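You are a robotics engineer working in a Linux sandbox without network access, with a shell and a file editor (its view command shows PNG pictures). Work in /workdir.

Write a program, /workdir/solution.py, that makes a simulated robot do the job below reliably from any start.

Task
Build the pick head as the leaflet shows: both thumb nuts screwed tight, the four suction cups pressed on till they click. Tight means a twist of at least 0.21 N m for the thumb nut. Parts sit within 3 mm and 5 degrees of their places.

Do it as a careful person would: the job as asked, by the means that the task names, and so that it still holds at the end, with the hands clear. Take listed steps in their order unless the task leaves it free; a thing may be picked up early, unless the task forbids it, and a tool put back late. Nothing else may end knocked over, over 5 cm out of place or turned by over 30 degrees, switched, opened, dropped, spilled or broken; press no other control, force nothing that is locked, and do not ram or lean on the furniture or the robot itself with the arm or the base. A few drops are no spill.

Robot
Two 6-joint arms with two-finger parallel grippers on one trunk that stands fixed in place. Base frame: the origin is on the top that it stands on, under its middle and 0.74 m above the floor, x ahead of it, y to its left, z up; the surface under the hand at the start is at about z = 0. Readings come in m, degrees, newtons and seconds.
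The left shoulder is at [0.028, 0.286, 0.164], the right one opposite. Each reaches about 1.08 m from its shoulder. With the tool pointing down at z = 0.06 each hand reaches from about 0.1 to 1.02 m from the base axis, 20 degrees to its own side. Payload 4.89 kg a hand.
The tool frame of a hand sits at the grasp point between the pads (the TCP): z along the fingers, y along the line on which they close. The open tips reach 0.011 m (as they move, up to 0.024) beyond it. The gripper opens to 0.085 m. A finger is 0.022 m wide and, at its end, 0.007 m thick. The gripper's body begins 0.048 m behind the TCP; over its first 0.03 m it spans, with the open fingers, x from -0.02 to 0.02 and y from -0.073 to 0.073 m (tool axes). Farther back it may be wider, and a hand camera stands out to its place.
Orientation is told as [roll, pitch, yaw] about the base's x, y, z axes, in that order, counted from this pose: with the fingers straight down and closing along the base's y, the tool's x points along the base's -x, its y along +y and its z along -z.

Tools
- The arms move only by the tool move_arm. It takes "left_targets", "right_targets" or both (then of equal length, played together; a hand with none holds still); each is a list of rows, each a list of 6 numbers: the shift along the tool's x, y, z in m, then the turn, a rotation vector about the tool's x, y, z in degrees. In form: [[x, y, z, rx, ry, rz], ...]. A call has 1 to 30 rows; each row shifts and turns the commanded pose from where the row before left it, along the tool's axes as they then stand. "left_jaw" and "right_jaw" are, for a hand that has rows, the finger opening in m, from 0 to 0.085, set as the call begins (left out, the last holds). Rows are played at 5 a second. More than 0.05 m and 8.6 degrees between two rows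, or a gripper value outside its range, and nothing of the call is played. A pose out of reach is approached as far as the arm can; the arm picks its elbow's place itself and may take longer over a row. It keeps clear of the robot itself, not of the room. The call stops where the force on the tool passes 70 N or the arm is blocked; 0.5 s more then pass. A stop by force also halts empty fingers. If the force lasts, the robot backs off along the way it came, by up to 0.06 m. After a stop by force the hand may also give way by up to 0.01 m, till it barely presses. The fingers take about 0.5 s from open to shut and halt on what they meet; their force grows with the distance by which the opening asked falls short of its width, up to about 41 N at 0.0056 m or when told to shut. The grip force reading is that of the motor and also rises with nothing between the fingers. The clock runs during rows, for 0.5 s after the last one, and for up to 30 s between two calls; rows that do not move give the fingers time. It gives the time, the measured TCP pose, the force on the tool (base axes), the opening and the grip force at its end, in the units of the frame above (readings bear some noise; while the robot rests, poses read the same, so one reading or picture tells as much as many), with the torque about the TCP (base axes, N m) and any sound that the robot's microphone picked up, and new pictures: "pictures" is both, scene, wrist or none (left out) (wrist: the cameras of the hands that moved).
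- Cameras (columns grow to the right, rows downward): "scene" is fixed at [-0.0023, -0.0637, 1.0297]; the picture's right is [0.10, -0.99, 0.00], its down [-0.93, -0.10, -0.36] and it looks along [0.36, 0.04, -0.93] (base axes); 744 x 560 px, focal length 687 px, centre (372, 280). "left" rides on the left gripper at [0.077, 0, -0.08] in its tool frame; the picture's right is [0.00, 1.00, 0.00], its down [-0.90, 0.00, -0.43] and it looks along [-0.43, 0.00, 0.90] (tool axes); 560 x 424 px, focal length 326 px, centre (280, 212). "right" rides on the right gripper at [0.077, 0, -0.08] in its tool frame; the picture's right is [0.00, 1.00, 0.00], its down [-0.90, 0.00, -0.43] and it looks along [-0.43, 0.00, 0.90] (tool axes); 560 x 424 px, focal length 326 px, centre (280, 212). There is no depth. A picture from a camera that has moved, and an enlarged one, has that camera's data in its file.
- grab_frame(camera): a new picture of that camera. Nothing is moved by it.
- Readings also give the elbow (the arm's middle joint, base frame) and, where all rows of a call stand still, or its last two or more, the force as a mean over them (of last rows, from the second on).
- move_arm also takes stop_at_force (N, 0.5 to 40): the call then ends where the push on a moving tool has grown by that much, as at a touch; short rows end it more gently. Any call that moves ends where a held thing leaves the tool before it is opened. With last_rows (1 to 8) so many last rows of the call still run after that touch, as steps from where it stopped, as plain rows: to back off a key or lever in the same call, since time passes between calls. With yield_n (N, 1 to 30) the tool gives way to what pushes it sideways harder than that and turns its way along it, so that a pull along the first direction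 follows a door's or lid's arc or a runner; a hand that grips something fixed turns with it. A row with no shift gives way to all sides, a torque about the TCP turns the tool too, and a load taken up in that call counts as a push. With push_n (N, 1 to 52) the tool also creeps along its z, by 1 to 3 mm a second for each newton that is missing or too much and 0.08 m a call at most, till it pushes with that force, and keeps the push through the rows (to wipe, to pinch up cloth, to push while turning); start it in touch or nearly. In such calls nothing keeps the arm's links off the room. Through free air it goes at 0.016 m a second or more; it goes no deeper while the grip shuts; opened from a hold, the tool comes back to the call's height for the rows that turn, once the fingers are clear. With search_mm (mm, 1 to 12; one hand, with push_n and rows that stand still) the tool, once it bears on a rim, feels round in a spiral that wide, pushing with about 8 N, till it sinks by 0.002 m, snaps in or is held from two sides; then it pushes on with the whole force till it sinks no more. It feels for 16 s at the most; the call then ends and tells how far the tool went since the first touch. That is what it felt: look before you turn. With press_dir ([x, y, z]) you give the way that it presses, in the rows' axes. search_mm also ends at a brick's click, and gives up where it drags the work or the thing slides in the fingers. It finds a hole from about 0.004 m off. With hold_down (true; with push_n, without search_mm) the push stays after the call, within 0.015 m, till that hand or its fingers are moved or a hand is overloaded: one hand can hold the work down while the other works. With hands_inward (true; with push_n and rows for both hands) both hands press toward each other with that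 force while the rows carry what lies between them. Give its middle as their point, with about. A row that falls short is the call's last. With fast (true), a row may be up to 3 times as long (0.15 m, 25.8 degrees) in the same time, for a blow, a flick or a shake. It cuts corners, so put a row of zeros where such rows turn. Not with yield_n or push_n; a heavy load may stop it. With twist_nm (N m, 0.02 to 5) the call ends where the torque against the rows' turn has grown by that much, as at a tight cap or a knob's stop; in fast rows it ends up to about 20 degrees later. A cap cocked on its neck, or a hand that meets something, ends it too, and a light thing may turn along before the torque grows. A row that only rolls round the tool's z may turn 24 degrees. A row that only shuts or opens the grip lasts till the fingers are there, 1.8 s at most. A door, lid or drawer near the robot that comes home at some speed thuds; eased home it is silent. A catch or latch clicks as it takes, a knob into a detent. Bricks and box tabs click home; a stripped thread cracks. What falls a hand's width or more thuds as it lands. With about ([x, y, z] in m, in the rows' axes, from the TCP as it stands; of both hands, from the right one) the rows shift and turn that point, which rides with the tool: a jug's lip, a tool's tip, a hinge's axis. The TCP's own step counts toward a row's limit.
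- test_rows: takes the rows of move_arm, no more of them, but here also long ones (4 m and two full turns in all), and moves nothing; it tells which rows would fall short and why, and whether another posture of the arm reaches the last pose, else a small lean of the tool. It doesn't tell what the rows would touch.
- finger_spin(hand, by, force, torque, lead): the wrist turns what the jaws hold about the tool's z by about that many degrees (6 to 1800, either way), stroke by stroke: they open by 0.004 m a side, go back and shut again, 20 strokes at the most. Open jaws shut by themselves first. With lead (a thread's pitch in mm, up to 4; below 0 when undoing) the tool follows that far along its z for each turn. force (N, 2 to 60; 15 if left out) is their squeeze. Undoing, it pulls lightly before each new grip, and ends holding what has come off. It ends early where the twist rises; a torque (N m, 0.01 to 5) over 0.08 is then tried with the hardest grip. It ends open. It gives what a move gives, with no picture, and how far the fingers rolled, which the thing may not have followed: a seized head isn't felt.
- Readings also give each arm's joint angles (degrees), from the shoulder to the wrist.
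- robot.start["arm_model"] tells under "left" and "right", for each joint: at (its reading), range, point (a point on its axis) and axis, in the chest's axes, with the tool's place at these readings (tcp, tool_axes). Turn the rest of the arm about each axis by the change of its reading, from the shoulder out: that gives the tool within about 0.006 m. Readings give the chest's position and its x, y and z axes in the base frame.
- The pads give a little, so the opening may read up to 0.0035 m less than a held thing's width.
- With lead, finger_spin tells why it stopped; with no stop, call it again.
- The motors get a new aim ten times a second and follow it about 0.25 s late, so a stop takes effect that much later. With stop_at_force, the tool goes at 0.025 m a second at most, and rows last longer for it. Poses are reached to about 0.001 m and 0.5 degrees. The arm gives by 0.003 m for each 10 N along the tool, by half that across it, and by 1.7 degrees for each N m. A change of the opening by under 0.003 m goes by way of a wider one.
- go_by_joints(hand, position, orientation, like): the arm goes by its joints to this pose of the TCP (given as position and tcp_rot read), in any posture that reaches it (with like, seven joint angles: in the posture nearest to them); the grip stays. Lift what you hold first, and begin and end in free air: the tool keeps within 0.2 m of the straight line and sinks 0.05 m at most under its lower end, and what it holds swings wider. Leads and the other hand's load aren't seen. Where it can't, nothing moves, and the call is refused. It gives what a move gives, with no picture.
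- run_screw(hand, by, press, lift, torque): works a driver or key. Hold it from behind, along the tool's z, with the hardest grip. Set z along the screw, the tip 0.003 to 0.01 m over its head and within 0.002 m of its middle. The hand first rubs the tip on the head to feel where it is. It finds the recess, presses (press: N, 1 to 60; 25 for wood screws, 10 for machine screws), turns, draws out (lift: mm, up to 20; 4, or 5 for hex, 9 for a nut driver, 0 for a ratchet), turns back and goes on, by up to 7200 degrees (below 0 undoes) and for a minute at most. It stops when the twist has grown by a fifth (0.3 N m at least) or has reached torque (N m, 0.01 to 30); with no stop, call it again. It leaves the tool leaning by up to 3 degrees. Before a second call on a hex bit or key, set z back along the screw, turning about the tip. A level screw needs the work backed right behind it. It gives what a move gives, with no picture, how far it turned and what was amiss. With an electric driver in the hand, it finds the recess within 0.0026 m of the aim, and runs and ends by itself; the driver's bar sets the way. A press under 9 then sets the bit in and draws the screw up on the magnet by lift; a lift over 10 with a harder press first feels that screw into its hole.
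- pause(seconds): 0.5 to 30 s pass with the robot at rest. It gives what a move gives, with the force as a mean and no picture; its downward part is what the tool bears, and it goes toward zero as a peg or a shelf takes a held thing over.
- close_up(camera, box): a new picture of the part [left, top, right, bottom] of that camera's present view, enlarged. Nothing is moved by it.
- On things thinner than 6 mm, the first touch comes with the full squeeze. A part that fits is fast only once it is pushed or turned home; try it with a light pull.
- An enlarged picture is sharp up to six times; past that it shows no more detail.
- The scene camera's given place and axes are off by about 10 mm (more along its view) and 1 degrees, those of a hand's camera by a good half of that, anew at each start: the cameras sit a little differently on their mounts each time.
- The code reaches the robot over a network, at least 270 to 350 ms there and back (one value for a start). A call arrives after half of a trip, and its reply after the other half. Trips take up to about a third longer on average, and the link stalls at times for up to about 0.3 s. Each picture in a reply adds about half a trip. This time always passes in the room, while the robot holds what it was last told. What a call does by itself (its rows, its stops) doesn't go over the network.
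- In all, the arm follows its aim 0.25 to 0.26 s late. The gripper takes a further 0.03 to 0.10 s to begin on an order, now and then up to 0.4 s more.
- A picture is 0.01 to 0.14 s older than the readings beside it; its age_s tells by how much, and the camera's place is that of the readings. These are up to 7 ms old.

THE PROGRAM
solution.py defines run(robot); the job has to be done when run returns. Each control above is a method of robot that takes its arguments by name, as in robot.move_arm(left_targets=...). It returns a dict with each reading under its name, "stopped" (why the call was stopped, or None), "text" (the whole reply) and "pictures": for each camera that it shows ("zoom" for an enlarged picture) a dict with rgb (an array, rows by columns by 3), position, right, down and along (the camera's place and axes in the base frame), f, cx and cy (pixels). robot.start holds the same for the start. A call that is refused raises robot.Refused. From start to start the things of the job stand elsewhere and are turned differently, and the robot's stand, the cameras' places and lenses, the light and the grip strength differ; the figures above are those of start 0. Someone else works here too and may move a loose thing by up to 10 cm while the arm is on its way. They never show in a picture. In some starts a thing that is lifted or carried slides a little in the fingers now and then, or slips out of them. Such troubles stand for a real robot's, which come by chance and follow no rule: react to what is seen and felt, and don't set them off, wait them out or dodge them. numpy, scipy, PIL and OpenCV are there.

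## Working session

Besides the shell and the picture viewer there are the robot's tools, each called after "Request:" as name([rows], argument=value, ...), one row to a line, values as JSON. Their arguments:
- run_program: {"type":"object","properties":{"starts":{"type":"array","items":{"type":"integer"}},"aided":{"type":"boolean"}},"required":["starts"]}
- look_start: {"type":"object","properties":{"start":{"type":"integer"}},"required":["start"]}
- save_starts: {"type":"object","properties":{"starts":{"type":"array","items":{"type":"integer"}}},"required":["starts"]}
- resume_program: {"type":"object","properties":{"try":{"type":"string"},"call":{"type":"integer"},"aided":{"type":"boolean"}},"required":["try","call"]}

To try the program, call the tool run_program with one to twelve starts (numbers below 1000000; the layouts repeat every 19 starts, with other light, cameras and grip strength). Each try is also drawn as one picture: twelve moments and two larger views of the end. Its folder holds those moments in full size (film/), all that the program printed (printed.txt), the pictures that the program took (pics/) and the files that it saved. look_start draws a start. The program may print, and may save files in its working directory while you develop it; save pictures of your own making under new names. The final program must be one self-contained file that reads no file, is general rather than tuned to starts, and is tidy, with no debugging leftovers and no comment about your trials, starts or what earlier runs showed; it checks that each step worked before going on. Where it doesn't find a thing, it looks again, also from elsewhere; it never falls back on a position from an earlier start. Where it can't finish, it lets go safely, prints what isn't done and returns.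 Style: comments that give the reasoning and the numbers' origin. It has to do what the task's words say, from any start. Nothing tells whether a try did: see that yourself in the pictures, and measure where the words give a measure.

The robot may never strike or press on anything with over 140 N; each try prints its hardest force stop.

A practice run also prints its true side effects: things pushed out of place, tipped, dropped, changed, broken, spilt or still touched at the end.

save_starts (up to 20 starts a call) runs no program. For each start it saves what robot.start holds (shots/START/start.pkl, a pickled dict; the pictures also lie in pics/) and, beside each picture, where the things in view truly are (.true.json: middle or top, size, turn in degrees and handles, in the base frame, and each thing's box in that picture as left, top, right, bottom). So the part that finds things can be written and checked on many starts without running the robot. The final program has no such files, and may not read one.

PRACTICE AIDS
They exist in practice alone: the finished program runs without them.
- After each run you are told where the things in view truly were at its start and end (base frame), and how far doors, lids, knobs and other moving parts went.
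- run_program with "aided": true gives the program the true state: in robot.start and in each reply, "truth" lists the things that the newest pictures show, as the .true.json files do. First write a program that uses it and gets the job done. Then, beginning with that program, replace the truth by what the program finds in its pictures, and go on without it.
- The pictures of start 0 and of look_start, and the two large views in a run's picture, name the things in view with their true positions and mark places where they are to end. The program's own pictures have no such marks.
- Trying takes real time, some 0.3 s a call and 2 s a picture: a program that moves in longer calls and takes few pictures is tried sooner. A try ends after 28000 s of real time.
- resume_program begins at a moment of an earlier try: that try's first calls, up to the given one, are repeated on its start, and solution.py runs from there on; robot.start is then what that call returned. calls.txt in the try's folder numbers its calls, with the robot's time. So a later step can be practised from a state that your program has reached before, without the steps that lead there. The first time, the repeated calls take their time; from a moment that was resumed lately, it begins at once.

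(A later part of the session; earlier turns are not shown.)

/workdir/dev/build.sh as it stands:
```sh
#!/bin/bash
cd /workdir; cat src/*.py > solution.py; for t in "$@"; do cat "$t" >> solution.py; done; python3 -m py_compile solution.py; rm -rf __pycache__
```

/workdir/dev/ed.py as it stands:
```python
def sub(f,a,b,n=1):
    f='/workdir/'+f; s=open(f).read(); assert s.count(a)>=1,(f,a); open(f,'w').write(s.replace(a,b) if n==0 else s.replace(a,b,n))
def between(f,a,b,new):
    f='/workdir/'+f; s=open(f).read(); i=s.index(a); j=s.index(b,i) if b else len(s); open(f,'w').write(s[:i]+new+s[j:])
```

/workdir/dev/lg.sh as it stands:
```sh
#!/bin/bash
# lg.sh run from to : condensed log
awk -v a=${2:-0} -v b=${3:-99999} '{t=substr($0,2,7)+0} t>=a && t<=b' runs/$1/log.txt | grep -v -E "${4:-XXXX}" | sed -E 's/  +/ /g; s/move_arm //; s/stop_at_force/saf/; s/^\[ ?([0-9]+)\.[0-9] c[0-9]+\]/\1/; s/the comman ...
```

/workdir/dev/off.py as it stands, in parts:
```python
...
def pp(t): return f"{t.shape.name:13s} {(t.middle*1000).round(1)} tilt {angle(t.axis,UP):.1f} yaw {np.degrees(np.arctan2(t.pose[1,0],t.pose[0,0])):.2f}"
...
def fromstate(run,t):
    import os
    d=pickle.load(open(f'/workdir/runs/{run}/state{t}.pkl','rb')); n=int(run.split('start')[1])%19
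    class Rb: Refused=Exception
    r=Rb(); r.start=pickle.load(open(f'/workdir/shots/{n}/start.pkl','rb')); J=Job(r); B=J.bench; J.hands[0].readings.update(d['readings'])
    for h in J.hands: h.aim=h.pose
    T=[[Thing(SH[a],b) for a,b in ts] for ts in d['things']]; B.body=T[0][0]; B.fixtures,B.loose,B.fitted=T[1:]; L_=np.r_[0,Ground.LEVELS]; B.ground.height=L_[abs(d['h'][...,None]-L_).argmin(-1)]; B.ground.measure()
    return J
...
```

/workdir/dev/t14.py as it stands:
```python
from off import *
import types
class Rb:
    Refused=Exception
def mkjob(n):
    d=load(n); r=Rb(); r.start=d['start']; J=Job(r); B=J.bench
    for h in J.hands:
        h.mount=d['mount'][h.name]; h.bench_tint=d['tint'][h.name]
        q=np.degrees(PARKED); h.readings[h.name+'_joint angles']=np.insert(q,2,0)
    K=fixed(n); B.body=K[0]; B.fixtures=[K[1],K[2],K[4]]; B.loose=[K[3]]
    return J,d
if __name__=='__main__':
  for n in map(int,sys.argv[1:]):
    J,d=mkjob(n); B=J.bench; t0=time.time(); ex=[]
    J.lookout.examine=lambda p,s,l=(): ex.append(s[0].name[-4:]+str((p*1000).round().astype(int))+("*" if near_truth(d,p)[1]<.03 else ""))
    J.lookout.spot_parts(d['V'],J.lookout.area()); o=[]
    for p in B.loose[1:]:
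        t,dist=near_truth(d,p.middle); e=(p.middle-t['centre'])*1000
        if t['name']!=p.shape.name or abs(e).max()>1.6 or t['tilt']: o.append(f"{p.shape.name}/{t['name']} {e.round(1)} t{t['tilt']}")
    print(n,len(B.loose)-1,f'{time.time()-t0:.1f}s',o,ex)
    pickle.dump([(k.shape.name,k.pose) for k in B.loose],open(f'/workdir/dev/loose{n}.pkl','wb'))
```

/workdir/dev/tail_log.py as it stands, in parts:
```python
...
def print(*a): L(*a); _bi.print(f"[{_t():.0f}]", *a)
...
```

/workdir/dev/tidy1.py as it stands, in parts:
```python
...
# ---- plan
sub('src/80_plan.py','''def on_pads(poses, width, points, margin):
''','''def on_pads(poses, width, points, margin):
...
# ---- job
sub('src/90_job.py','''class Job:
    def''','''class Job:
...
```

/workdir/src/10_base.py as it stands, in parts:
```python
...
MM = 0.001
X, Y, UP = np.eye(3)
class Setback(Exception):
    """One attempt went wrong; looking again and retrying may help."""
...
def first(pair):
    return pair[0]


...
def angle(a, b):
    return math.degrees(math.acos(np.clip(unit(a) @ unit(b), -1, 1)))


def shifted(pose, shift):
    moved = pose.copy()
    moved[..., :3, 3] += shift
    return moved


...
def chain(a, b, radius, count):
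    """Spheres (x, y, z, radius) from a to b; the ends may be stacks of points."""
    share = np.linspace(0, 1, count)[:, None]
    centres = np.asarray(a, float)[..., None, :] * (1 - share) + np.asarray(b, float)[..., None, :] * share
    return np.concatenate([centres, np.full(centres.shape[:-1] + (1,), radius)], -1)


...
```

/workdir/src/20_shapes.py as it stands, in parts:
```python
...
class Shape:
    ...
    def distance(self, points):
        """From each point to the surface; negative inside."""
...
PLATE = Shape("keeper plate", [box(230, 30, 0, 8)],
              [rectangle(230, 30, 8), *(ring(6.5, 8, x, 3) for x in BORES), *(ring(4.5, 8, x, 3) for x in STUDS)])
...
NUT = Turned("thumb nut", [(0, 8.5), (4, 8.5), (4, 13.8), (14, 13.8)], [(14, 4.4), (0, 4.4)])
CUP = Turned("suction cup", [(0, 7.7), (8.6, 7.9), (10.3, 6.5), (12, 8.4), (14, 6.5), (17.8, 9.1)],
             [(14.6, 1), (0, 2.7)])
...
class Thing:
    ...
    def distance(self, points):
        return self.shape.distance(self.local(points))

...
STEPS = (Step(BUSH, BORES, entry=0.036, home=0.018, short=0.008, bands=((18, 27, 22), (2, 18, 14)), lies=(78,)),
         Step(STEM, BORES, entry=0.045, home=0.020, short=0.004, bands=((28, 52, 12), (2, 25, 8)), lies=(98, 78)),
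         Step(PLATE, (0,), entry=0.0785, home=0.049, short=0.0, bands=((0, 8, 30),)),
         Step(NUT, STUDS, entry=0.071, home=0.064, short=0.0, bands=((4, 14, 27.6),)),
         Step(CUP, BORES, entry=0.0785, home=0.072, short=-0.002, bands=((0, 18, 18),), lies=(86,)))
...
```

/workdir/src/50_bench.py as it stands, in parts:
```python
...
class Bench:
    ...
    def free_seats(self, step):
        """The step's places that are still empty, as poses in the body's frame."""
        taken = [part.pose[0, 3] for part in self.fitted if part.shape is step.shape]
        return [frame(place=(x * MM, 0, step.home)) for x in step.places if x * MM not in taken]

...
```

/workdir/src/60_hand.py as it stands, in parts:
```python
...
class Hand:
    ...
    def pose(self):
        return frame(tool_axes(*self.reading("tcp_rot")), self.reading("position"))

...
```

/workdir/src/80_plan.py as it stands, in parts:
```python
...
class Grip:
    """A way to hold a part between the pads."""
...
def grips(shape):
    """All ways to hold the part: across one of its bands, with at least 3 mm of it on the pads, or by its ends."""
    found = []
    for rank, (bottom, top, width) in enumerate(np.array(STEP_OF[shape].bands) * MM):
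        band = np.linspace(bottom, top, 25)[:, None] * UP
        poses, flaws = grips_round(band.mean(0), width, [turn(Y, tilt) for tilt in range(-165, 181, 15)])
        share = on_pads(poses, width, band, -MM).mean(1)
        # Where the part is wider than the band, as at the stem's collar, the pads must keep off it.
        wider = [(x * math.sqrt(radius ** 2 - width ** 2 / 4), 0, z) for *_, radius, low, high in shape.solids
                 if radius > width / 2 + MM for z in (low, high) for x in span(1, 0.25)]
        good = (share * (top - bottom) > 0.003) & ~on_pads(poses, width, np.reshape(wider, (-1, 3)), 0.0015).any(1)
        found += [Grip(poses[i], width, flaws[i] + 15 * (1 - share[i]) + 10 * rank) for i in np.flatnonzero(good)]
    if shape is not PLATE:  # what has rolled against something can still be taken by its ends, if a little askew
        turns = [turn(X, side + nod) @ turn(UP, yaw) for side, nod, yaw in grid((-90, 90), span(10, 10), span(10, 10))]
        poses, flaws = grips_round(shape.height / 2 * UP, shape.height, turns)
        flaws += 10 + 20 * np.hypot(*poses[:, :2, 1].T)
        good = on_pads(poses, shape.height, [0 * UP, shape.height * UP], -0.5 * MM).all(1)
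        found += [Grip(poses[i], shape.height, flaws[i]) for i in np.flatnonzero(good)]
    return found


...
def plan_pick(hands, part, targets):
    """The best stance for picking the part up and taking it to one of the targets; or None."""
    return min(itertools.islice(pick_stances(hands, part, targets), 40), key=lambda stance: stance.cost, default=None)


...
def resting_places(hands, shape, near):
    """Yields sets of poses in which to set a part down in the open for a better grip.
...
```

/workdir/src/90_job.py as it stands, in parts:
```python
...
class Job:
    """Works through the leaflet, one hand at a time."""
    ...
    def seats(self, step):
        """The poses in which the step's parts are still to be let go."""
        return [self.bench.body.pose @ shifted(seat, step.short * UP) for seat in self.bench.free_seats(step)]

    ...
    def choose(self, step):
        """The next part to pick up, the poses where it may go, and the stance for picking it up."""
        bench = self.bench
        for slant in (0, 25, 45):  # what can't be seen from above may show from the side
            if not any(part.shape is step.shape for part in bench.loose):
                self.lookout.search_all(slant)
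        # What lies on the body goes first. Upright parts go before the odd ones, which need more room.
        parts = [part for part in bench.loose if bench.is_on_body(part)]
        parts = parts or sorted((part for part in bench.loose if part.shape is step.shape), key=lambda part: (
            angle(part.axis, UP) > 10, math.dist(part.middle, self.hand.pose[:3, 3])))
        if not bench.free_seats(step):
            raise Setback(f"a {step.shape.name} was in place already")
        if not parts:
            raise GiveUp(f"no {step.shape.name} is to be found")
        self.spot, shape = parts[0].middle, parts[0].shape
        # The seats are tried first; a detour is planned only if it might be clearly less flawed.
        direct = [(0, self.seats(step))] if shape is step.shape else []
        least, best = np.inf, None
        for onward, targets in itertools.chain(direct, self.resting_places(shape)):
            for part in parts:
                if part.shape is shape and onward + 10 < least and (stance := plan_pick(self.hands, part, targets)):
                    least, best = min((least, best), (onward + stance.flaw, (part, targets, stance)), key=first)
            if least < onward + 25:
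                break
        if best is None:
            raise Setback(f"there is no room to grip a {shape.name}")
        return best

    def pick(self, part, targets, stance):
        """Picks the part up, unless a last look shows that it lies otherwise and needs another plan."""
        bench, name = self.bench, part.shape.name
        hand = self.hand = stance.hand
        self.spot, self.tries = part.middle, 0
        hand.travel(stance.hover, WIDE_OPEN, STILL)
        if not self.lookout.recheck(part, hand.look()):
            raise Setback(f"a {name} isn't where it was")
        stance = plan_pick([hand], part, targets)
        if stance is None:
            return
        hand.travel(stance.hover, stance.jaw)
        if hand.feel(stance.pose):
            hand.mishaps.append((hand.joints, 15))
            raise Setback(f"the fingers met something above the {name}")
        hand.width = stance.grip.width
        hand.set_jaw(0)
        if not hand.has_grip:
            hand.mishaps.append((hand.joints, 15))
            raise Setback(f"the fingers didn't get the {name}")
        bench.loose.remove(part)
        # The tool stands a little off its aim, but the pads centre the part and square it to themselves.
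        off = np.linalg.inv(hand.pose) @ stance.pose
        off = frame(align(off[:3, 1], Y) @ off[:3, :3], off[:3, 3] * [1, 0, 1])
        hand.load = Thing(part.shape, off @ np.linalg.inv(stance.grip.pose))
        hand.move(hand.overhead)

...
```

```bash
cd /workdir && W=175 dev/lg.sh 027_start56 1120 1260 'finger_spin|track_body|spot_parts|recover|record|review' | sed -E 's/stopped in row.*//; s/the (left|right) tool went since the first touch//' | head -42; echo; W=175 dev/lg.sh 027_start64 1570 1730 'finger_spin|track_body|spot_parts|recover|record|review'| sed -E 's/stopped in row.*//; s/the (left|right) tool went since the first touch//' | head -42
```

```text
1122 #91 search cup [379.3 2.1 7.6] t85.4 L0.77
1122 pick cup [379.3 2.1 7.6] t85.4 left [379. -4. 29.] lean25 jaw30 f26 w18 gf14
1129 #92 _rck/recheck cup [379.5 2.1 7.6] t85.4 d[0.2 0. ] 0.0 L0.71 
1132 l {'saf': 6} at [379.7 -4. 29.2] [-0.1, 25.4, -88.9] op30.0 F[-0.2, 0.2, 0.2] T-0.02
1136 l {'left_jaw': 0.0} at [379.6 -3.9 29.3] [-0.1, 25.4, -88.9] op16.6 F[-0.2, -0.6, 0.3] T-0.01
1139 insert
1144 #93 load cup [279.1 -26.9 143. ] t0.2 d[ 0. -0. 0.] 0.0 L0.46
1148 l {'saf': 6} at [292.6 -7.1 95.6] [0.1, -60.2, -120.8] op16.6 F[0.3, 1.1, 2.0] T-0.01 
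1150 l {'saf': 12} at [292.4 -7.5 95.5] [-0.1, -60.5, -120.6] op16.6 F[0.2, 0.7, 3.0] T-0.01 
1151 l {'push_n': 12, 'search_mm': 3} at [294.2 -7.3 95.7] [0.5, -60.3, -121.6] op16.6 F[-1.7, 0.1, 8.2] T-0.06 : [0.0023, 0.0004, -0.0
1168 setback: the suction cup didn't go in
1168 l {'saf': 6} at [294.9 -7.8 149.5] [-0.1, -59.8, -120.7] op16.6 F[-0.4, -0.5, -0.3] T0.0
1172 insert
1174 #95 load cup [279.9 -25.8 143.8] t0.2 d[-0. -0. -0.] 0.0 L0.44
1178 l {'saf': 6} at [290. -7.2 95.3] [0.2, -60.3, -120.7] op16.6 F[0.6, 0.1, 0.5] T-0.03 
1179 l {'saf': 12} at [290.3 -7.1 95.4] [-0.3, -59.9, -120.7] op16.6 F[0.3, 0.3, 2.5] T0.02 
1181 l {'push_n': 12, 'search_mm': 3} at [290.1 -9.4 95.8] [0.1, -60.0, -120.7] op16.6 F[0.6, 2.2, 7.5] T0.02 : [0.0006, -0.0022, 0.000
1198 setback: the suction cup didn't go in
1198 l {'saf': 6} at [289.7 -9.7 150.7] [0.1, -59.9, -120.7] op16.6 F[0.0, -0.4, -0.3] T-0.02
1202 insert
1203 #97 load cup [279.7 -26.9 143.9] t0.0 d[0. 0. 0.] 0.0 L0.43
1208 l {'saf': 6} at [289.9 -9.3 89.1] [0.1, -60.1, -120.8] op16.6 F[1.8, -0.7, 1.3] T-0.04 heard: snap 
1214 #100 seat cup [279.9 -26.2 80.8] t0.1 L0.74 
1214 pick cup [148.6 -91.9 8.9] t180.0 left [ 162. -104. 27.] lean45 jaw30 f29 w18 gf15
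1224 #101 _rck/recheck cup [148.6 -91.5 8.9] t180.0 d[-0. 0.4] 0.0 L0.92 
1227 l {'saf': 6} at [ 160.4 -107.4 26.1] [0.3, 44.8, -53.0] op29.6 F[0.2, -0.7, -0.6] T0.03
1231 l {'left_jaw': 0.0} at [ 160.6 -107.6 26.6] [0.3, 44.8, -53.0] op14.9 F[-0.2, -0.2, 1.9] T-0.01
1237 l {'fast': True, 'left_jaw': 0.026000000000000002} at [174. -95.4 196.2] [-18.4, 32.9, -63.8] op25.9 F[-0.6, 0.4, 0.2] T-0.04 heard: thud
1238 l {'left_jaw': 0.0} at [174. -95.4 196.1] [-18.4, 32.9, -63.8] op0.0 F[-0.1, -0.1, -0.6] T-0.02
1240 setback: DROP suction cup
1259 spot cup [ 173.4 -114.6 8.9] t0.0 L0.50
1259 examine [ 173. -114. 8.]

1584 #128 load cup [277.3 -23.8 135. ] t12.3 d[-2.6 4.2 -8.4] 12.3 L0.76
1587 #130 load cup [279.4 -27.9 143.7] t0.1 d[0. 0. 0.] 0.0 L0.80
1591 r {'saf': 6} at [289.3 -44. 102.6] [-0.2, 47.8, -60.6] op16.4 F[-0.2, 0.7, 1.3] T-0.06 
1593 r {'saf': 12} at [289.4 -44. 102.4] [-0.2, 47.9, -60.5] op16.4 F[-0.8, -0.2, 2.8] T0.02
1594 r {'push_n': 12, 'search_mm': 3} at [290.6 -42.9 101.8] [0.0, 48.4, -60.7] op16.4 F[-3.6, 0.3, 7.6] T0.05 : [0.0014, 0.0012, -0.0
1611 setback: the suction cup didn't go in
1611 r {'saf': 6} at [289.8 -41. 164.4] [0.2, 47.7, -60.1] op16.4 F[-1.0, -0.6, -0.2] T0.04
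1616 insert
1617 #132 load cup [279.5 -27.1 144.1] t0.3 d[0. 0. 0.] 0.0 L0.78
1621 r {'saf': 6} at [289.3 -43.3 102.2] [-0.1, 47.9, -60.6] op16.4 F[0.4, -0.4, 1.7] T0.02
1623 r {'saf': 12} at [289.1 -44.1 102. ] [0.0, 48.0, -60.5] op16.4 F[0.9, 0.7, 3.4] T0.0
1624 r {'push_n': 12, 'search_mm': 3} at [289.7 -41.5 101.6] [-0.2, 48.3, -61.6] op16.4 F[-2.3, -1.1, 11.6] T0.01 : [0.0006, 0.0027, -
1641 setback: the suction cup didn't go in
1641 r {'saf': 6} at [289.4 -40.1 164.3] [0.0, 47.5, -60.4] op16.4 F[0.1, 0.6, 0.6] T0.04
1645 insert
1647 #134 load cup [278.8 -27.2 144. ] t0.4 d[0. 0. 0.] 0.0 L0.76
1650 r {'saf': 6} at [289. -43.4 102.1] [-0.1, 47.7, -60.4] op16.4 F[-0.4, 0.5, -0.6] T0.02
1652 r {'saf': 12} at [289.1 -43.4 102.2] [-0.1, 47.7, -60.3] op16.4 F[-0.3, -0.1, -0.2] T0.0
1653 r {'push_n': 12, 'search_mm': 3} at [290.7 -45.9 102.1] [0.1, 48.1, -60.4] op16.4 F[-1.8, 2.4, 8.3] T0.03 : [0.0015, -0.002, 0.00
1670 setback: the suction cup didn't go in
1670 r {'saf': 6} at [291.2 -46.6 163.4] [-0.1, 47.8, -60.3] op16.4 F[-0.3, 0.2, -0.8] T0.01
1675 set_down
1679 #136 load cup [379.3 -39.6 73.7] t0.1 d[ 0. -0. 0.] 0.0 L0.73
1679 r {'saf': 6} at [384.1 -57.2 31.4] [0.0, 47.8, -75.0] op16.4 F[-0.8, 0.6, 0.4] T0.0
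1687 examine [379. -39. 9.]
1696 #137 search cup [382.1 -58.6 8.4] t86.0 L0.52
1696 pick cup [382.1 -58.6 8.4] t86.0 right [383. -66. 29.] lean26 jaw30 f27 w18 gf10
1701 #138 _rck/recheck cup [382.1 -58.9 8.4] t86.0 d[ 0.4 -0.3] -2.5 L0.69 
1704 r {'saf': 6} at [383.1 -66.3 30.2] [0.3, 26.1, -83.0] op30.1 F[0.4, 3.0, 3.6] T0.06
1709 r {'right_jaw': 0.0} at [383.2 -66.5 29.4] [-0.2, 26.3, -83.2] op17.0 F[-0.4, -0.4, 0.7] T-0.01
1711 insert
1717 #139 load cup [279.9 -27.6 143.8] t0.1 d[ 0. -0. 0.] 0.0 L0.48
1720 r {'saf': 6} at [262.2 -37.5 90.6] [0.2, -59.8, 29.5] op17.0 F[0.0, -0.1, 1.0] T-0.01 heard: snap 
1727 #142 seat cup [279.8 -27.1 81.2] t0.1 L0.73 
1727 search_all
```

```bash
cd /workdir/dev && python3 - <<'E'
from ed import *
between('src/90_job.py','''        self.spot, shape = parts[0].middle, parts[0].shape
''','''    def pick(self''','''        self.spot = parts[0].middle
        wanted = [part for part in parts if part.shape is parts[0].shape]
        # If they are hemmed in, a neighbour within a finger's breadth of one is moved away first.
        neighbours = [[other] for other in bench.loose if other not in wanted
                      and any(part.distance(other.middle) < other.shape.radius + 0.02 for part in wanted)]
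        for candidates in (wanted, *neighbours):
            if best := self.best_pick(candidates, step):
                return best
        raise Setback(f"there is no room to grip a {parts[0].shape.name}")

    def best_pick(self, parts, step):
        """For parts of one kind. The seats are tried first, a detour only if it might be clearly less flawed."""
        shape, least, best = parts[0].shape, np.inf, None
        direct = [(0, self.seats(step))] if shape is step.shape else []
        for onward, targets in itertools.chain(direct, self.resting_places(shape)):
            for part in parts:
                if onward + 10 < least and (stance := plan_pick(self.hands, part, targets)):
                    least, best = min((least, best), (onward + stance.flaw, (part, targets, stance)), key=first)
            if least < onward + 25:
                break
        return best

''')
sub('src/80_plan.py','''    if shape is not PLATE:  # what has rolled against something can still be taken by its ends, if a little askew
''','''    if shape is PLATE:  # if its middle is hemmed in, it is light enough to be held farther along
        found += [Grip(shifted(grip.pose, along * MM * X), grip.width, grip.flaw + 15 + abs(along) / 2)
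                  for grip in found for along in (-45, -22, 22, 45)]
    else:  # what has rolled against something can still be taken by its ends, if a little askew
''')
E
cat > t52.py <<'E'
from off import *
J=fromstate(sys.argv[1],sys.argv[2]); step=[s for s in STEPS if J.bench.free_seats(s)][0]
for rnd in range(2):
    t0=time.time()
    try:
        part,targets,st=J.choose(step); print(pp(part),st.hand.name,(st.pose[:3,3]*1000).round(),'lean',round(angle(-st.pose[:3,2],UP)),'flaw',round(st.flaw),'jaw',st.jaw,'grip',(st.grip.pose[:3,3]*1000).round(),'->',(targets[0][:3,3]*1000).round(),round(time.time()-t0,1))
    except Setback as e: print(e,time.time()-t0)
    g=grips(PLATE); g[:]=[x for x in g if x.flaw<25 and abs(x.pose[0,3])<.01]
E
OMP_NUM_THREADS=1 timeout 300 python3 t52.py 027_start71 777; grep -h "left_jaw': 0.0\|right_jaw': 0.0" ../runs/025_start25/log.txt | sed -n 9,10p | cut -c1-160
```

```text
keeper plate  [187.6  22.2   3.5] tilt 0.1 yaw 109.84 right [195.   1.  25.] lean 0 flaw 36 jaw 0.041999999999999996 grip [-22.   0.  26.] -> [280.   5.  49.] 0.4
suction cup   [200.7 -69.5   8.9] tilt 0.0 yaw -7.36 right [201. -70.  34.] lean 0 flaw 13 jaw 0.030000000000000002 grip [ 0.  0. 34.] -> [380.  80.   0.] 0.9
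[ 362.7 c188]     move_arm l {'left_jaw': 0.0} at [396.9 -46.2  34.1] [0.2, -0.3, -94.6] op30.3 F[0.6, 0.1, 0.1] T0.01
[ 396.3 c204]     move_arm l {'left_jaw': 0.0} at [304.5 -46.4  26.1] [0.5, 0.0, 89.7] op30.0 F[0.0, -1.1, 0.0] T-0.01
```

```bash
cd /workdir/dev && python3 - <<'E'
from ed import *
between('src/90_job.py','''        # If they are hemmed in''','''            if best := self''','''        # If they are hemmed in, a neighbour within a finger's breadth of one is moved away first.
        neighbours = [other for other in bench.loose if other not in wanted
                      and any(part.distance(other.middle) < other.shape.radius + 0.02 for part in wanted)]
        neighbours.sort(key=lambda other: math.dist(other.middle, self.spot))
        for candidates in (wanted, *([other] for other in neighbours)):
''')
E
cat > tail_off.py <<'E'

# ---- dev only: force an off-centre grip of the plate, stop after it
_g = grips(PLATE); _g[:] = [x for x in _g if abs(x.pose[0, 3]) > .04]
_wt = Job.work_through
def _wt2(self, step):
    if step.shape in (NUT, CUP): return
    _wt(self, step)
Job.work_through = _wt2
E
cd ..; dev/build.sh dev/tail_log.py dev/tail_off.py
```

```text
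(no output)
```

Request:
run_program(starts=[73,36], aided=true)

```text
start 73: the program ran to its end; ended at 588 s after 245 calls; force stops 0; side effects: none; picture: runs/028_start73/film.png
truly, at the start (base frame, m): guide bush middle [0.389, 0.206, 0.014], turned 25.0 degrees; nozzle stem middle [0.15, 0.078, 0.029], turned 179.0 degrees; guide bush middle [0.401, 0.081, 0.014], turned -118.0 degrees; guide bush middle [0.327, 0.23, 0.014], turned 25.0 degrees; nozzle stem middle [0.302, 0.401, 0.029], turned -178.0 degrees; guide bush middle [0.125, 0.216, 0.014], turned -164.0 degrees; keeper plate middle [0.344, -0.033, 0.018], turned -86.0 degrees; suction cup middle [0.095, -0.096, 0.009], turned 101.0 degrees; suction cup middle [0.202, -0.157, 0.009], turned 158.0 degrees; suction cup middle [0.138, -0.202, 0.009], turned 115.0 degrees; suction cup middle [0.106, -0.026, 0.009], turned -123.0 degrees; thumb nut middle [0.028, -0.224, 0.007], turned -78.0 degrees; thumb nut middle [0.188, -0.284, 0.013], turned 127.0 degrees; leaflet middle [0.562, 0.041, 0.133], turned -95.0 degrees; yellow plug-in card middle [0.34, 0.562, 0.028], turned 0.0 degrees; red plug-in card middle [0.34, 0.478, 0.028], turned 0.0 degrees
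truly, at the end (base frame, m): guide bush middle [0.23, -0.049, 0.032], turned -12.0 degrees; nozzle stem middle [0.23, 0.059, 0.049], turned 165.0 degrees; guide bush middle [0.23, 0.023, 0.032], turned -90.0 degrees; nozzle stem middle [0.23, -0.049, 0.049], turned 149.0 degrees; guide bush middle [0.23, 0.059, 0.032], turned -2.0 degrees; nozzle stem middle [0.23, -0.013, 0.049], turned 14.0 degrees; guide bush middle [0.23, -0.013, 0.032], turned -161.0 degrees; nozzle stem middle [0.23, 0.023, 0.049], turned -120.0 degrees; keeper plate middle [0.23, 0.005, 0.053], turned -90.0 degrees; suction cup middle [0.095, -0.096, 0.009], turned 101.0 degrees; suction cup middle [0.202, -0.157, 0.009], turned 158.0 degrees; suction cup middle [0.138, -0.202, 0.009], turned 115.0 degrees; suction cup middle [0.106, -0.026, 0.009], turned -123.0 degrees; thumb nut middle [0.028, -0.224, 0.007], turned -78.0 degrees; thumb nut middle [0.188, -0.284, 0.013], turned 127.0 degrees
[588] not done: 2 x thumb nut to fit, 4 x suction cup to fit
[588] fitted 9 real 944 cpu 86 calls 245

start 36: the program ran to its end; ended at 443 s after 217 calls; force stops 0; side effects: none; picture: runs/028_start36/film.png
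truly, at the start (base frame, m): guide bush middle [0.33, 0.401, 0.014], turned 90.0 degrees; nozzle stem middle [0.123, 0.228, 0.029], turned -117.0 degrees; guide bush middle [0.43, 0.284, 0.014], turned 57.0 degrees; nozzle stem middle [0.145, 0.183, 0.029], turned -57.0 degrees; guide bush middle [0.226, 0.258, 0.014], turned -109.0 degrees; nozzle stem middle [0.383, 0.247, 0.029], turned -137.0 degrees; guide bush middle [0.419, 0.196, 0.014], turned 121.0 degrees; nozzle stem middle [0.246, 0.393, 0.029], turned -54.0 degrees; keeper plate middle [0.418, 0.042, 0.018], turned -100.0 degrees; suction cup middle [0.109, -0.006, 0.009], turned -78.0 degrees; suction cup middle [0.188, -0.2, 0.009], turned 34.0 degrees; suction cup middle [0.178, -0.161, 0.009], turned -161.0 degrees; suction cup middle [0.453, -0.124, 0.009], turned 80.0 degrees; thumb nut middle [0.416, -0.34, 0.007], turned -174.0 degrees; thumb nut middle [0.169, -0.352, 0.007], turned -70.0 degrees; leaflet middle [0.6, 0.077, 0.133], turned -87.0 degrees
truly, at the end (base frame, m): nozzle stem middle [0.28, -0.013, 0.049], turned -92.0 degrees; nozzle stem middle [0.28, 0.059, 0.049], turned -46.0 degrees; nozzle stem middle [0.28, 0.023, 0.049], turned 166.0 degrees; nozzle stem middle [0.28, -0.049, 0.049], turned -138.0 degrees; keeper plate middle [0.279, 0.005, 0.053], turned -90.0 degrees; suction cup middle [0.109, -0.006, 0.009], turned -78.0 degrees; suction cup middle [0.188, -0.2, 0.009], turned 34.0 degrees; suction cup middle [0.178, -0.161, 0.009], turned -161.0 degrees; suction cup middle [0.453, -0.124, 0.009], turned 80.0 degrees; thumb nut middle [0.416, -0.34, 0.007], turned -174.0 degrees; thumb nut middle [0.169, -0.352, 0.007], turned -70.0 degrees
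[151] setback: the fingers didn't get the guide bush
[443] not done: 2 x thumb nut to fit, 4 x suction cup to fit
[443] fitted 9 real 703 cpu 48 calls 217
```

```bash
cd /workdir && for r in 028_start73 028_start36; do W=150 dev/lg.sh $r 380 600 'finger_spin|track_body|spot_parts|recover|record|review' | sed -n '/pick plate/,$p' | sed -E 's/stopped in row.*//' | head -12; done
```

```text
551 pick plate [344.1 -33.1 18. ] t0.0 right [347. -78. 32.] lean0 jaw42 f38 w30 gf38
556 #48 _rck/recheck plate [344. -32.9 18. ] t0.0 d[-0. 0.2] 0.1 L0.98 
559 r {'saf': 6} at [347.5 -77.3 32.5] [0.1, 0.0, 94.2] op42.7 F[0.3, 0.4, -1.3] T0.0
564 r {'right_jaw': 0.0} at [347.5 -77.3 32.7] [0.0, 0.0, 94.2] op30.0 F[-0.7, -0.5, -0.3] T-0.02
567 insert
569 #49 load plate [296.7 8.2 116.9] t0.3 d[-0. 0. -0.] 0.0 L0.88
573 r {'saf': 6} at [231.1 -38.5 83.5] [0.1, 0.0, 90.4] op30.0 F[-0.5, -0.4, -1.6] T0.0 
580 #52 seat plate [230.5 5.2 52.1] t0.3 L0.91 
580 finish
587 not done: 2 x thumb nut to fit, 4 x suction cup to fit
587 fitted 9 real 944 cpu 86 calls 245
408 pick plate [417.9 42.1 18.1] t0.3 left [410. -2. 32.] lean0 jaw42 f42 w30 gf38
413 #48 _rck/recheck plate [418.1 41.8 18.1] t0.3 d[ 0.2 -0.3] -0.0 L0.98 
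416 l {'saf': 6} at [411.2 -2.1 34.1] [0.1, -0.2, 80.2] op42.1 F[-0.6, -0.2, -0.4] T0.01
420 l {'left_jaw': 0.0} at [411.1 -2.1 34.2] [0.1, -0.2, 80.2] op29.9 F[0.2, -0.1, 0.5] T0.01
423 insert
424 #49 load plate [344.7 5.3 117.4] t0.4 d[ 0. 0. -0.] 0.0 L0.89
429 l {'saf': 6} at [279.1 -39.1 77. ] [-0.5, -0.1, 89.9] op29.9 F[3.6, -0.1, -0.5] T0.0 
436 #52 seat plate [279.3 5.2 52.3] t0.3 L0.88 
436 finish
443 not done: 2 x thumb nut to fit, 4 x suction cup to fit
443 fitted 9 real 703 cpu 48 calls 217
```

```bash
cd /workdir/dev && cat mc2.py; ls *.pkl ../runs/02[3-7]*/state*.pkl | wc -l; nproc
```

```text
"""kinematic Monte Carlo of whole regrip chains: mc2.py seed N layouts..."""
from t14 import *
import os
rng=np.random.default_rng(int(sys.argv[1])); N=int(sys.argv[2])
ATT={BUSH:[0,180,180,77.5,77.5],STEM:[97.7],NUT:[0,180,180,90],CUP:[0,180,180,86,86]}
def rest(shape,xy,yaw,tilt,floor=0):
    t=posed(shape,np.r_[xy,0],turn(UP,yaw)@turn(Y,tilt)); pts=surf(t); t.pose[2,3]+=floor-pts[:,2].min(); return t
def surf(t):
    P=t.shape.profile; z=np.r_[P[:,0],np.linspace(0,P[-1,0],12)]; r=np.r_[P[:,1],np.interp(z[len(P):],*P.T)]
    return carry(t.pose,np.vstack([ring(a,b,spacing=2*math.pi*a/16)[:,0] for a,b in zip(r,z)]))
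def free(B,t):
    p=surf(t); p=p[p[:,2]>.002]; g=B.ground
    return g.aside_of(p)[0].min()>0 and all(o.distance(p).min()>0 for o in B.things() if math.dist(o.middle,t.middle)<o.shape.radius+.04) and np.hypot(p[:,0],p[:,1]).min()>.055 and all(np.hypot(*(p[:,:2]-f).T).min()>.08 for f in FEET)
def dbg(self,goal,jaw):
    ends = np.array([self.joints, goal]); own_room, end_room = self.gaps(ends, jaw); print(self.name,np.degrees(ends).round().tolist(),own_room,end_room)
    poses=self.linkage.forward(ends); in_front = frame(FINGERS_DOWN, (0.36, -0.15 * self.linkage.side, 0))
    for detour, height in itertools.product((False, True), (0.14, 0.2, 0.27, 0.34, 0.42)):
        stops = np.array([poses[0], *[in_front] *2* detour, poses[1]]); stops[:, 2, 3] = np.maximum(stops[:, 2, 3], height)
        q, able = self.linkage.inverse(stops, spare=0); q[:, 5] = ends[:, 5].repeat(1 + detour)
        if not able.all(): print(detour,height,able); continue
        corners = [ends[0], *q, ends[1]]
        legs = [self.rows_between(a, b) for a, b in itertools.pairwise(corners) if abs(a - b).max() > 1e-4]
        print('   ',detour,height,[((self.gaps(l,jaw)[0].min()*1000).round().item(),(self.gaps(l,jaw)[1].min()*1000).round().item()) for l in legs])
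def go(h,s,jaw,log):
    setq(h.other,PARKED); q,a=h.linkage.inverse(np.array([s.hover,s.pose]),spare=.01); r=h.route(q[0],jaw)
    if r is None: log.append('NOROUTE'); h.mishaps.append((q[0],25)); return False
    g=min(h.gaps(r,jaw)[0].min(),h.gaps(q,s.jaw)[0].min())
    if g<.033: log.append(f'gap{g*1000:.0f}')
    if g<.026: log.append('BALK'); h.mishaps.append((q[1],40)); return False
    setq(h,q[0]); return True
res=[]; r2=np.random.default_rng(0)
for n in map(int,sys.argv[3:]):
    J,d=mkjob(n); B=J.bench
    ALL=[Thing(SH[a],b) for a,b in pickle.load(open(f'/workdir/dev/loose{n}.pkl','rb'))]; B.loose=ALL
    B.ground.carve(d['V'],B.things()); order=[p for st in STEPS for p in ALL if p.shape is st.shape]
    k=0
    while k<N:
        i=rng.integers(len(order)); p=order[i]
        if p.shape is PLATE or p.pose[2,3]>.005: continue
        rest_=[o for o in order[i+1:] if o.shape is not p.shape]; B.loose=list(rest_); B.fitted=[]
        for q in order:
            if q is not p and q not in rest_: B.fitted.append(Thing(q.shape,(lambda f:f[rng.integers(len(f))])(B.free_seats(STEP_OF[q.shape]))))
        st=STEP_OF[p.shape]; tilt=rng.choice(ATT[p.shape]); yaw=rng.uniform(0,360); xy=p.middle[:2].copy()
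        if not free(B,rest(p.shape,xy,yaw,tilt)): continue
        dr=(turn(UP,yaw+90+rng.normal(0,30))@X)[:2]; hit=False
        for s in range(int(rng.uniform(5,100)/2)):
            if free(B,rest(p.shape,xy+dr*.002,yaw,tilt)): xy+=dr*.002
            else: hit=True; break
        k+=1; cur=rest(p.shape,xy,yaw,tilt); t0=time.time(); log=[]; ok=False; J.detours=0; J.hand=J.hands[0]
        for h in J.hands: h.mishaps=[]; h.load=None; setq(h,PARKED)
        B.loose=rest_+[cur]
        if os.environ.get('ONLY') and f'{n}.{k}' not in os.environ['ONLY'].split(): continue
        for hop in range(7):
            h=J.hand
            if not h.load:
                try: part,T,s=J.choose(st)
                except Setback: log.append('NONE'); break
                h=J.hand=s.hand; log.append(f"{h.name[0]}w{s.grip.width*1000:.0f}f{s.flaw:.0f}")
                if not go(h,s,WIDE_OPEN,log): continue
                B.loose=list(rest_); h.load=Thing(p.shape,np.linalg.inv(s.grip.pose)); h.width=s.grip.width
            if (pl:=plan_place(h,J.seats(st))) and pl.flaw<60*(1+J.detours):
                if go(h,pl,h.width,log): ok=True; log.append(f'in{pl.flaw:.0f}'); break
                continue
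            o=[(on+pl.flaw,pl) for on,T in J.resting_places(p.shape) if (pl:=plan_place(h,T))]
            if not o: log.append('NOPLACE'); break
            pl=min(o,key=first)[1]
            if not go(h,pl,h.width,log): continue
            new=Thing(p.shape,pl.pose@h.load.pose); h.load=None; J.detours+=1; a=angle(new.axis,UP)
            cur=rest(p.shape,new.middle[:2]+r2.normal(0,.001,2),math.degrees(math.atan2(new.axis[1],new.axis[0]))+r2.normal(0,2),min(ATT[p.shape],key=lambda x:abs(x-a))); B.loose=rest_+[cur]
            log.append(f'>{a:.0f}@{(cur.middle[:2]*1000).round().astype(int)}f{pl.flaw:.0f}')
        if not ok or os.environ.get('ALL') or any(x[:3] in('NOR','BAL','gap') for x in log) or J.detours>2: print(f'{n}.{k}',p.shape.name[-4:],tilt,(xy*1000).round(),'hit' if hit else '',*log,f'{time.time()-t0:.0f}s','' if ok else '<<<<<<',flush=True)
        res.append(ok)
        if not ok:
            c=cur.middle; x,y=np.meshgrid(np.arange(.1,-.1,-.0006),np.arange(.1,-.1,-.0006),indexing='ij'); P=np.dstack([x+c[0],y+c[1],0*x]); im=np.full(x.shape+(3,),255,np.uint8)
            g=B.ground; ij=np.clip(np.rint((P[...,:2]-g.CORNER)/g.CELL).astype(int),0,np.subtract(g.SIZE,1)); hh=g.height[ij[...,0],ij[...,1]]
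            for z in (.004,.009,.015,.025,.035,.05,.07):
                for o in B.things():
                    if math.dist(o.middle,c)<.25: hh=np.where(o.distance(P+z*UP)<0,np.maximum(hh,z),hh)
            im=cv2.applyColorMap(np.uint8(np.clip(hh/.1,0,1)*255),cv2.COLORMAP_TURBO); im[hh<=.006]=255
            im[np.min([cur.distance(P+z*UP) for z in (.005,.009,.012)],0)<0]=0
            cv2.putText(im,f'{n}.{k}',(5,20),0,.6,(0,0,255),2); cv2.imwrite(f'/tmp/f_{n}.{k}.png',im)
print(np.mean(res),len(res))
126
2
```

```bash
cd /workdir && dev/build.sh dev/tail_log.py && cd dev && ls loose*.pkl | tr '\n' ' '; rm -f /tmp/f_*.png; export OMP_NUM_THREADS=1; (timeout 560 python3 mc2.py 11 14 0 2 4 6 8 10 12 14 > /tmp/a.txt 2>&1 & timeout 560 python3 mc2.py 12 14 1 3 5 7 9 11 13 15 > /tmp/b.txt 2>&1; wait); grep -hE "<<<|^[01]\.[0-9]+ [0-9]+$|Error" /tmp/a.txt /tmp/b.txt | cut -c1-170; tail -qn1 /tmp/a.txt /tmp/b.txt | cut -c1-100
```

```text
loose0.pkl loose1.pkl loose10.pkl loose11.pkl loose16.pkl loose17.pkl loose18.pkl loose2.pkl loose3.pkl loose4.pkl loose7.pkl 0.4 stem 97.7 [352. 179.] hit NONE 2s <<<<<<
2.11  cup 86 [ 108. -321.]  lw18f92 gap20 BALK rw18f92 gap20 BALK lw18f130 gap18 BALK rw18f133 gap20 BALK lw18f149 gap13 BALK lw18f161 gap20 BALK rw18f173 gap20 BALK 96s 
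IndexError: list index out of range
3.12  nut 180 [  74. -315.]  rw28f71 gap25 BALK rw28f111 gap25 BALK lw28f116 gap17 BALK rw28f151 gap25 BALK lw28f156 gap17 BALK rw28f181 gap16 BALK lw28f196 gap17 BALK 42
IndexError: list index out of range
IndexError: list index out of range
IndexError: list index out of range
```

```bash
cd /workdir/dev && grep -B6 IndexError /tmp/a.txt | head -9 | cut -c1-140; export OMP_NUM_THREADS=1; (timeout 560 python3 mc2.py 13 22 10 16 17 18 0 > /tmp/a.txt 2>&1 & timeout 560 python3 mc2.py 14 22 7 11 1 4 2 > /tmp/b.txt 2>&1; wait); grep -hE "<<<|^[01]\.[0-9]+ [0-9]+$|Error" /tmp/a.txt /tmp/b.txt | cut -c1-150; tail -qn1 /tmp/a.txt /tmp/b.txt | cut -c1-100
```

```text
        ~~~~~^^^
  File "/workdir/dev/t14.py", line 6, in mkjob
    d=load(n); r=Rb(); r.start=d['start']; J=Job(r); B=J.bench
  File "/workdir/dev/off.py", line 32, in load
    f=sorted(glob.glob(f'/workdir/runs/*_start{n}/survey.pkl'))[-1]; d=pickle.load(open(f,'rb'))
      ~~~~~~~~~~~~~~~~~~~~~~~~~~~~~~~~~~~~~~~~~~~~~~~~~~~~~~~~~^^^^
IndexError: list index out of range
16.6  cup 180 [64.  6.] hit rw18f169 gap7 BALK lw18f169 gap7 BALK rw18f206 gap9 BALK lw18f204 gap9 BALK lw18f241 gap7 BALK rw18f243 gap7 BALK lw18f276
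16.9 stem 97.7 [168. 348.] hit NONE 3s <<<<<<
16.17 stem 97.7 [221. 414.] hit NONE 2s <<<<<<
17.12 stem 97.7 [239. 426.] hit NONE 2s <<<<<<
18.8  cup 86 [ 177. -502.]  lw18f168 gap10 BALK lw18f208 gap10 BALK lw18f248 gap10 BALK lw18f289 gap10 BALK lw18f328 gap10 BALK lw18f368 gap10 BALK lw
0.9545454545454546 110
11.2  cup 180 [ 145. -374.]  lw18f93 gap19 BALK rw18f93 gap19 BALK lw18f129 gap16 BALK rw18f128 gap18 BALK lw18f144 gap18 BALK lw18f161 gap14 BALK rw1
4.18 bush 77.5 [157. 376.]  NONE 3s <<<<<<
2.1 stem 97.7 [73. 46.]  lw8f111 gap18 BALK rw8f111 gap18 BALK rw8f122 gap18 BALK rw58f135 gap14 BALK lw8f151 gap18 BALK rw8f155 gap18 BALK rw8f165 ga
0.9727272727272728 110
0.9545454545454546 110
0.9727272727272728 110
```

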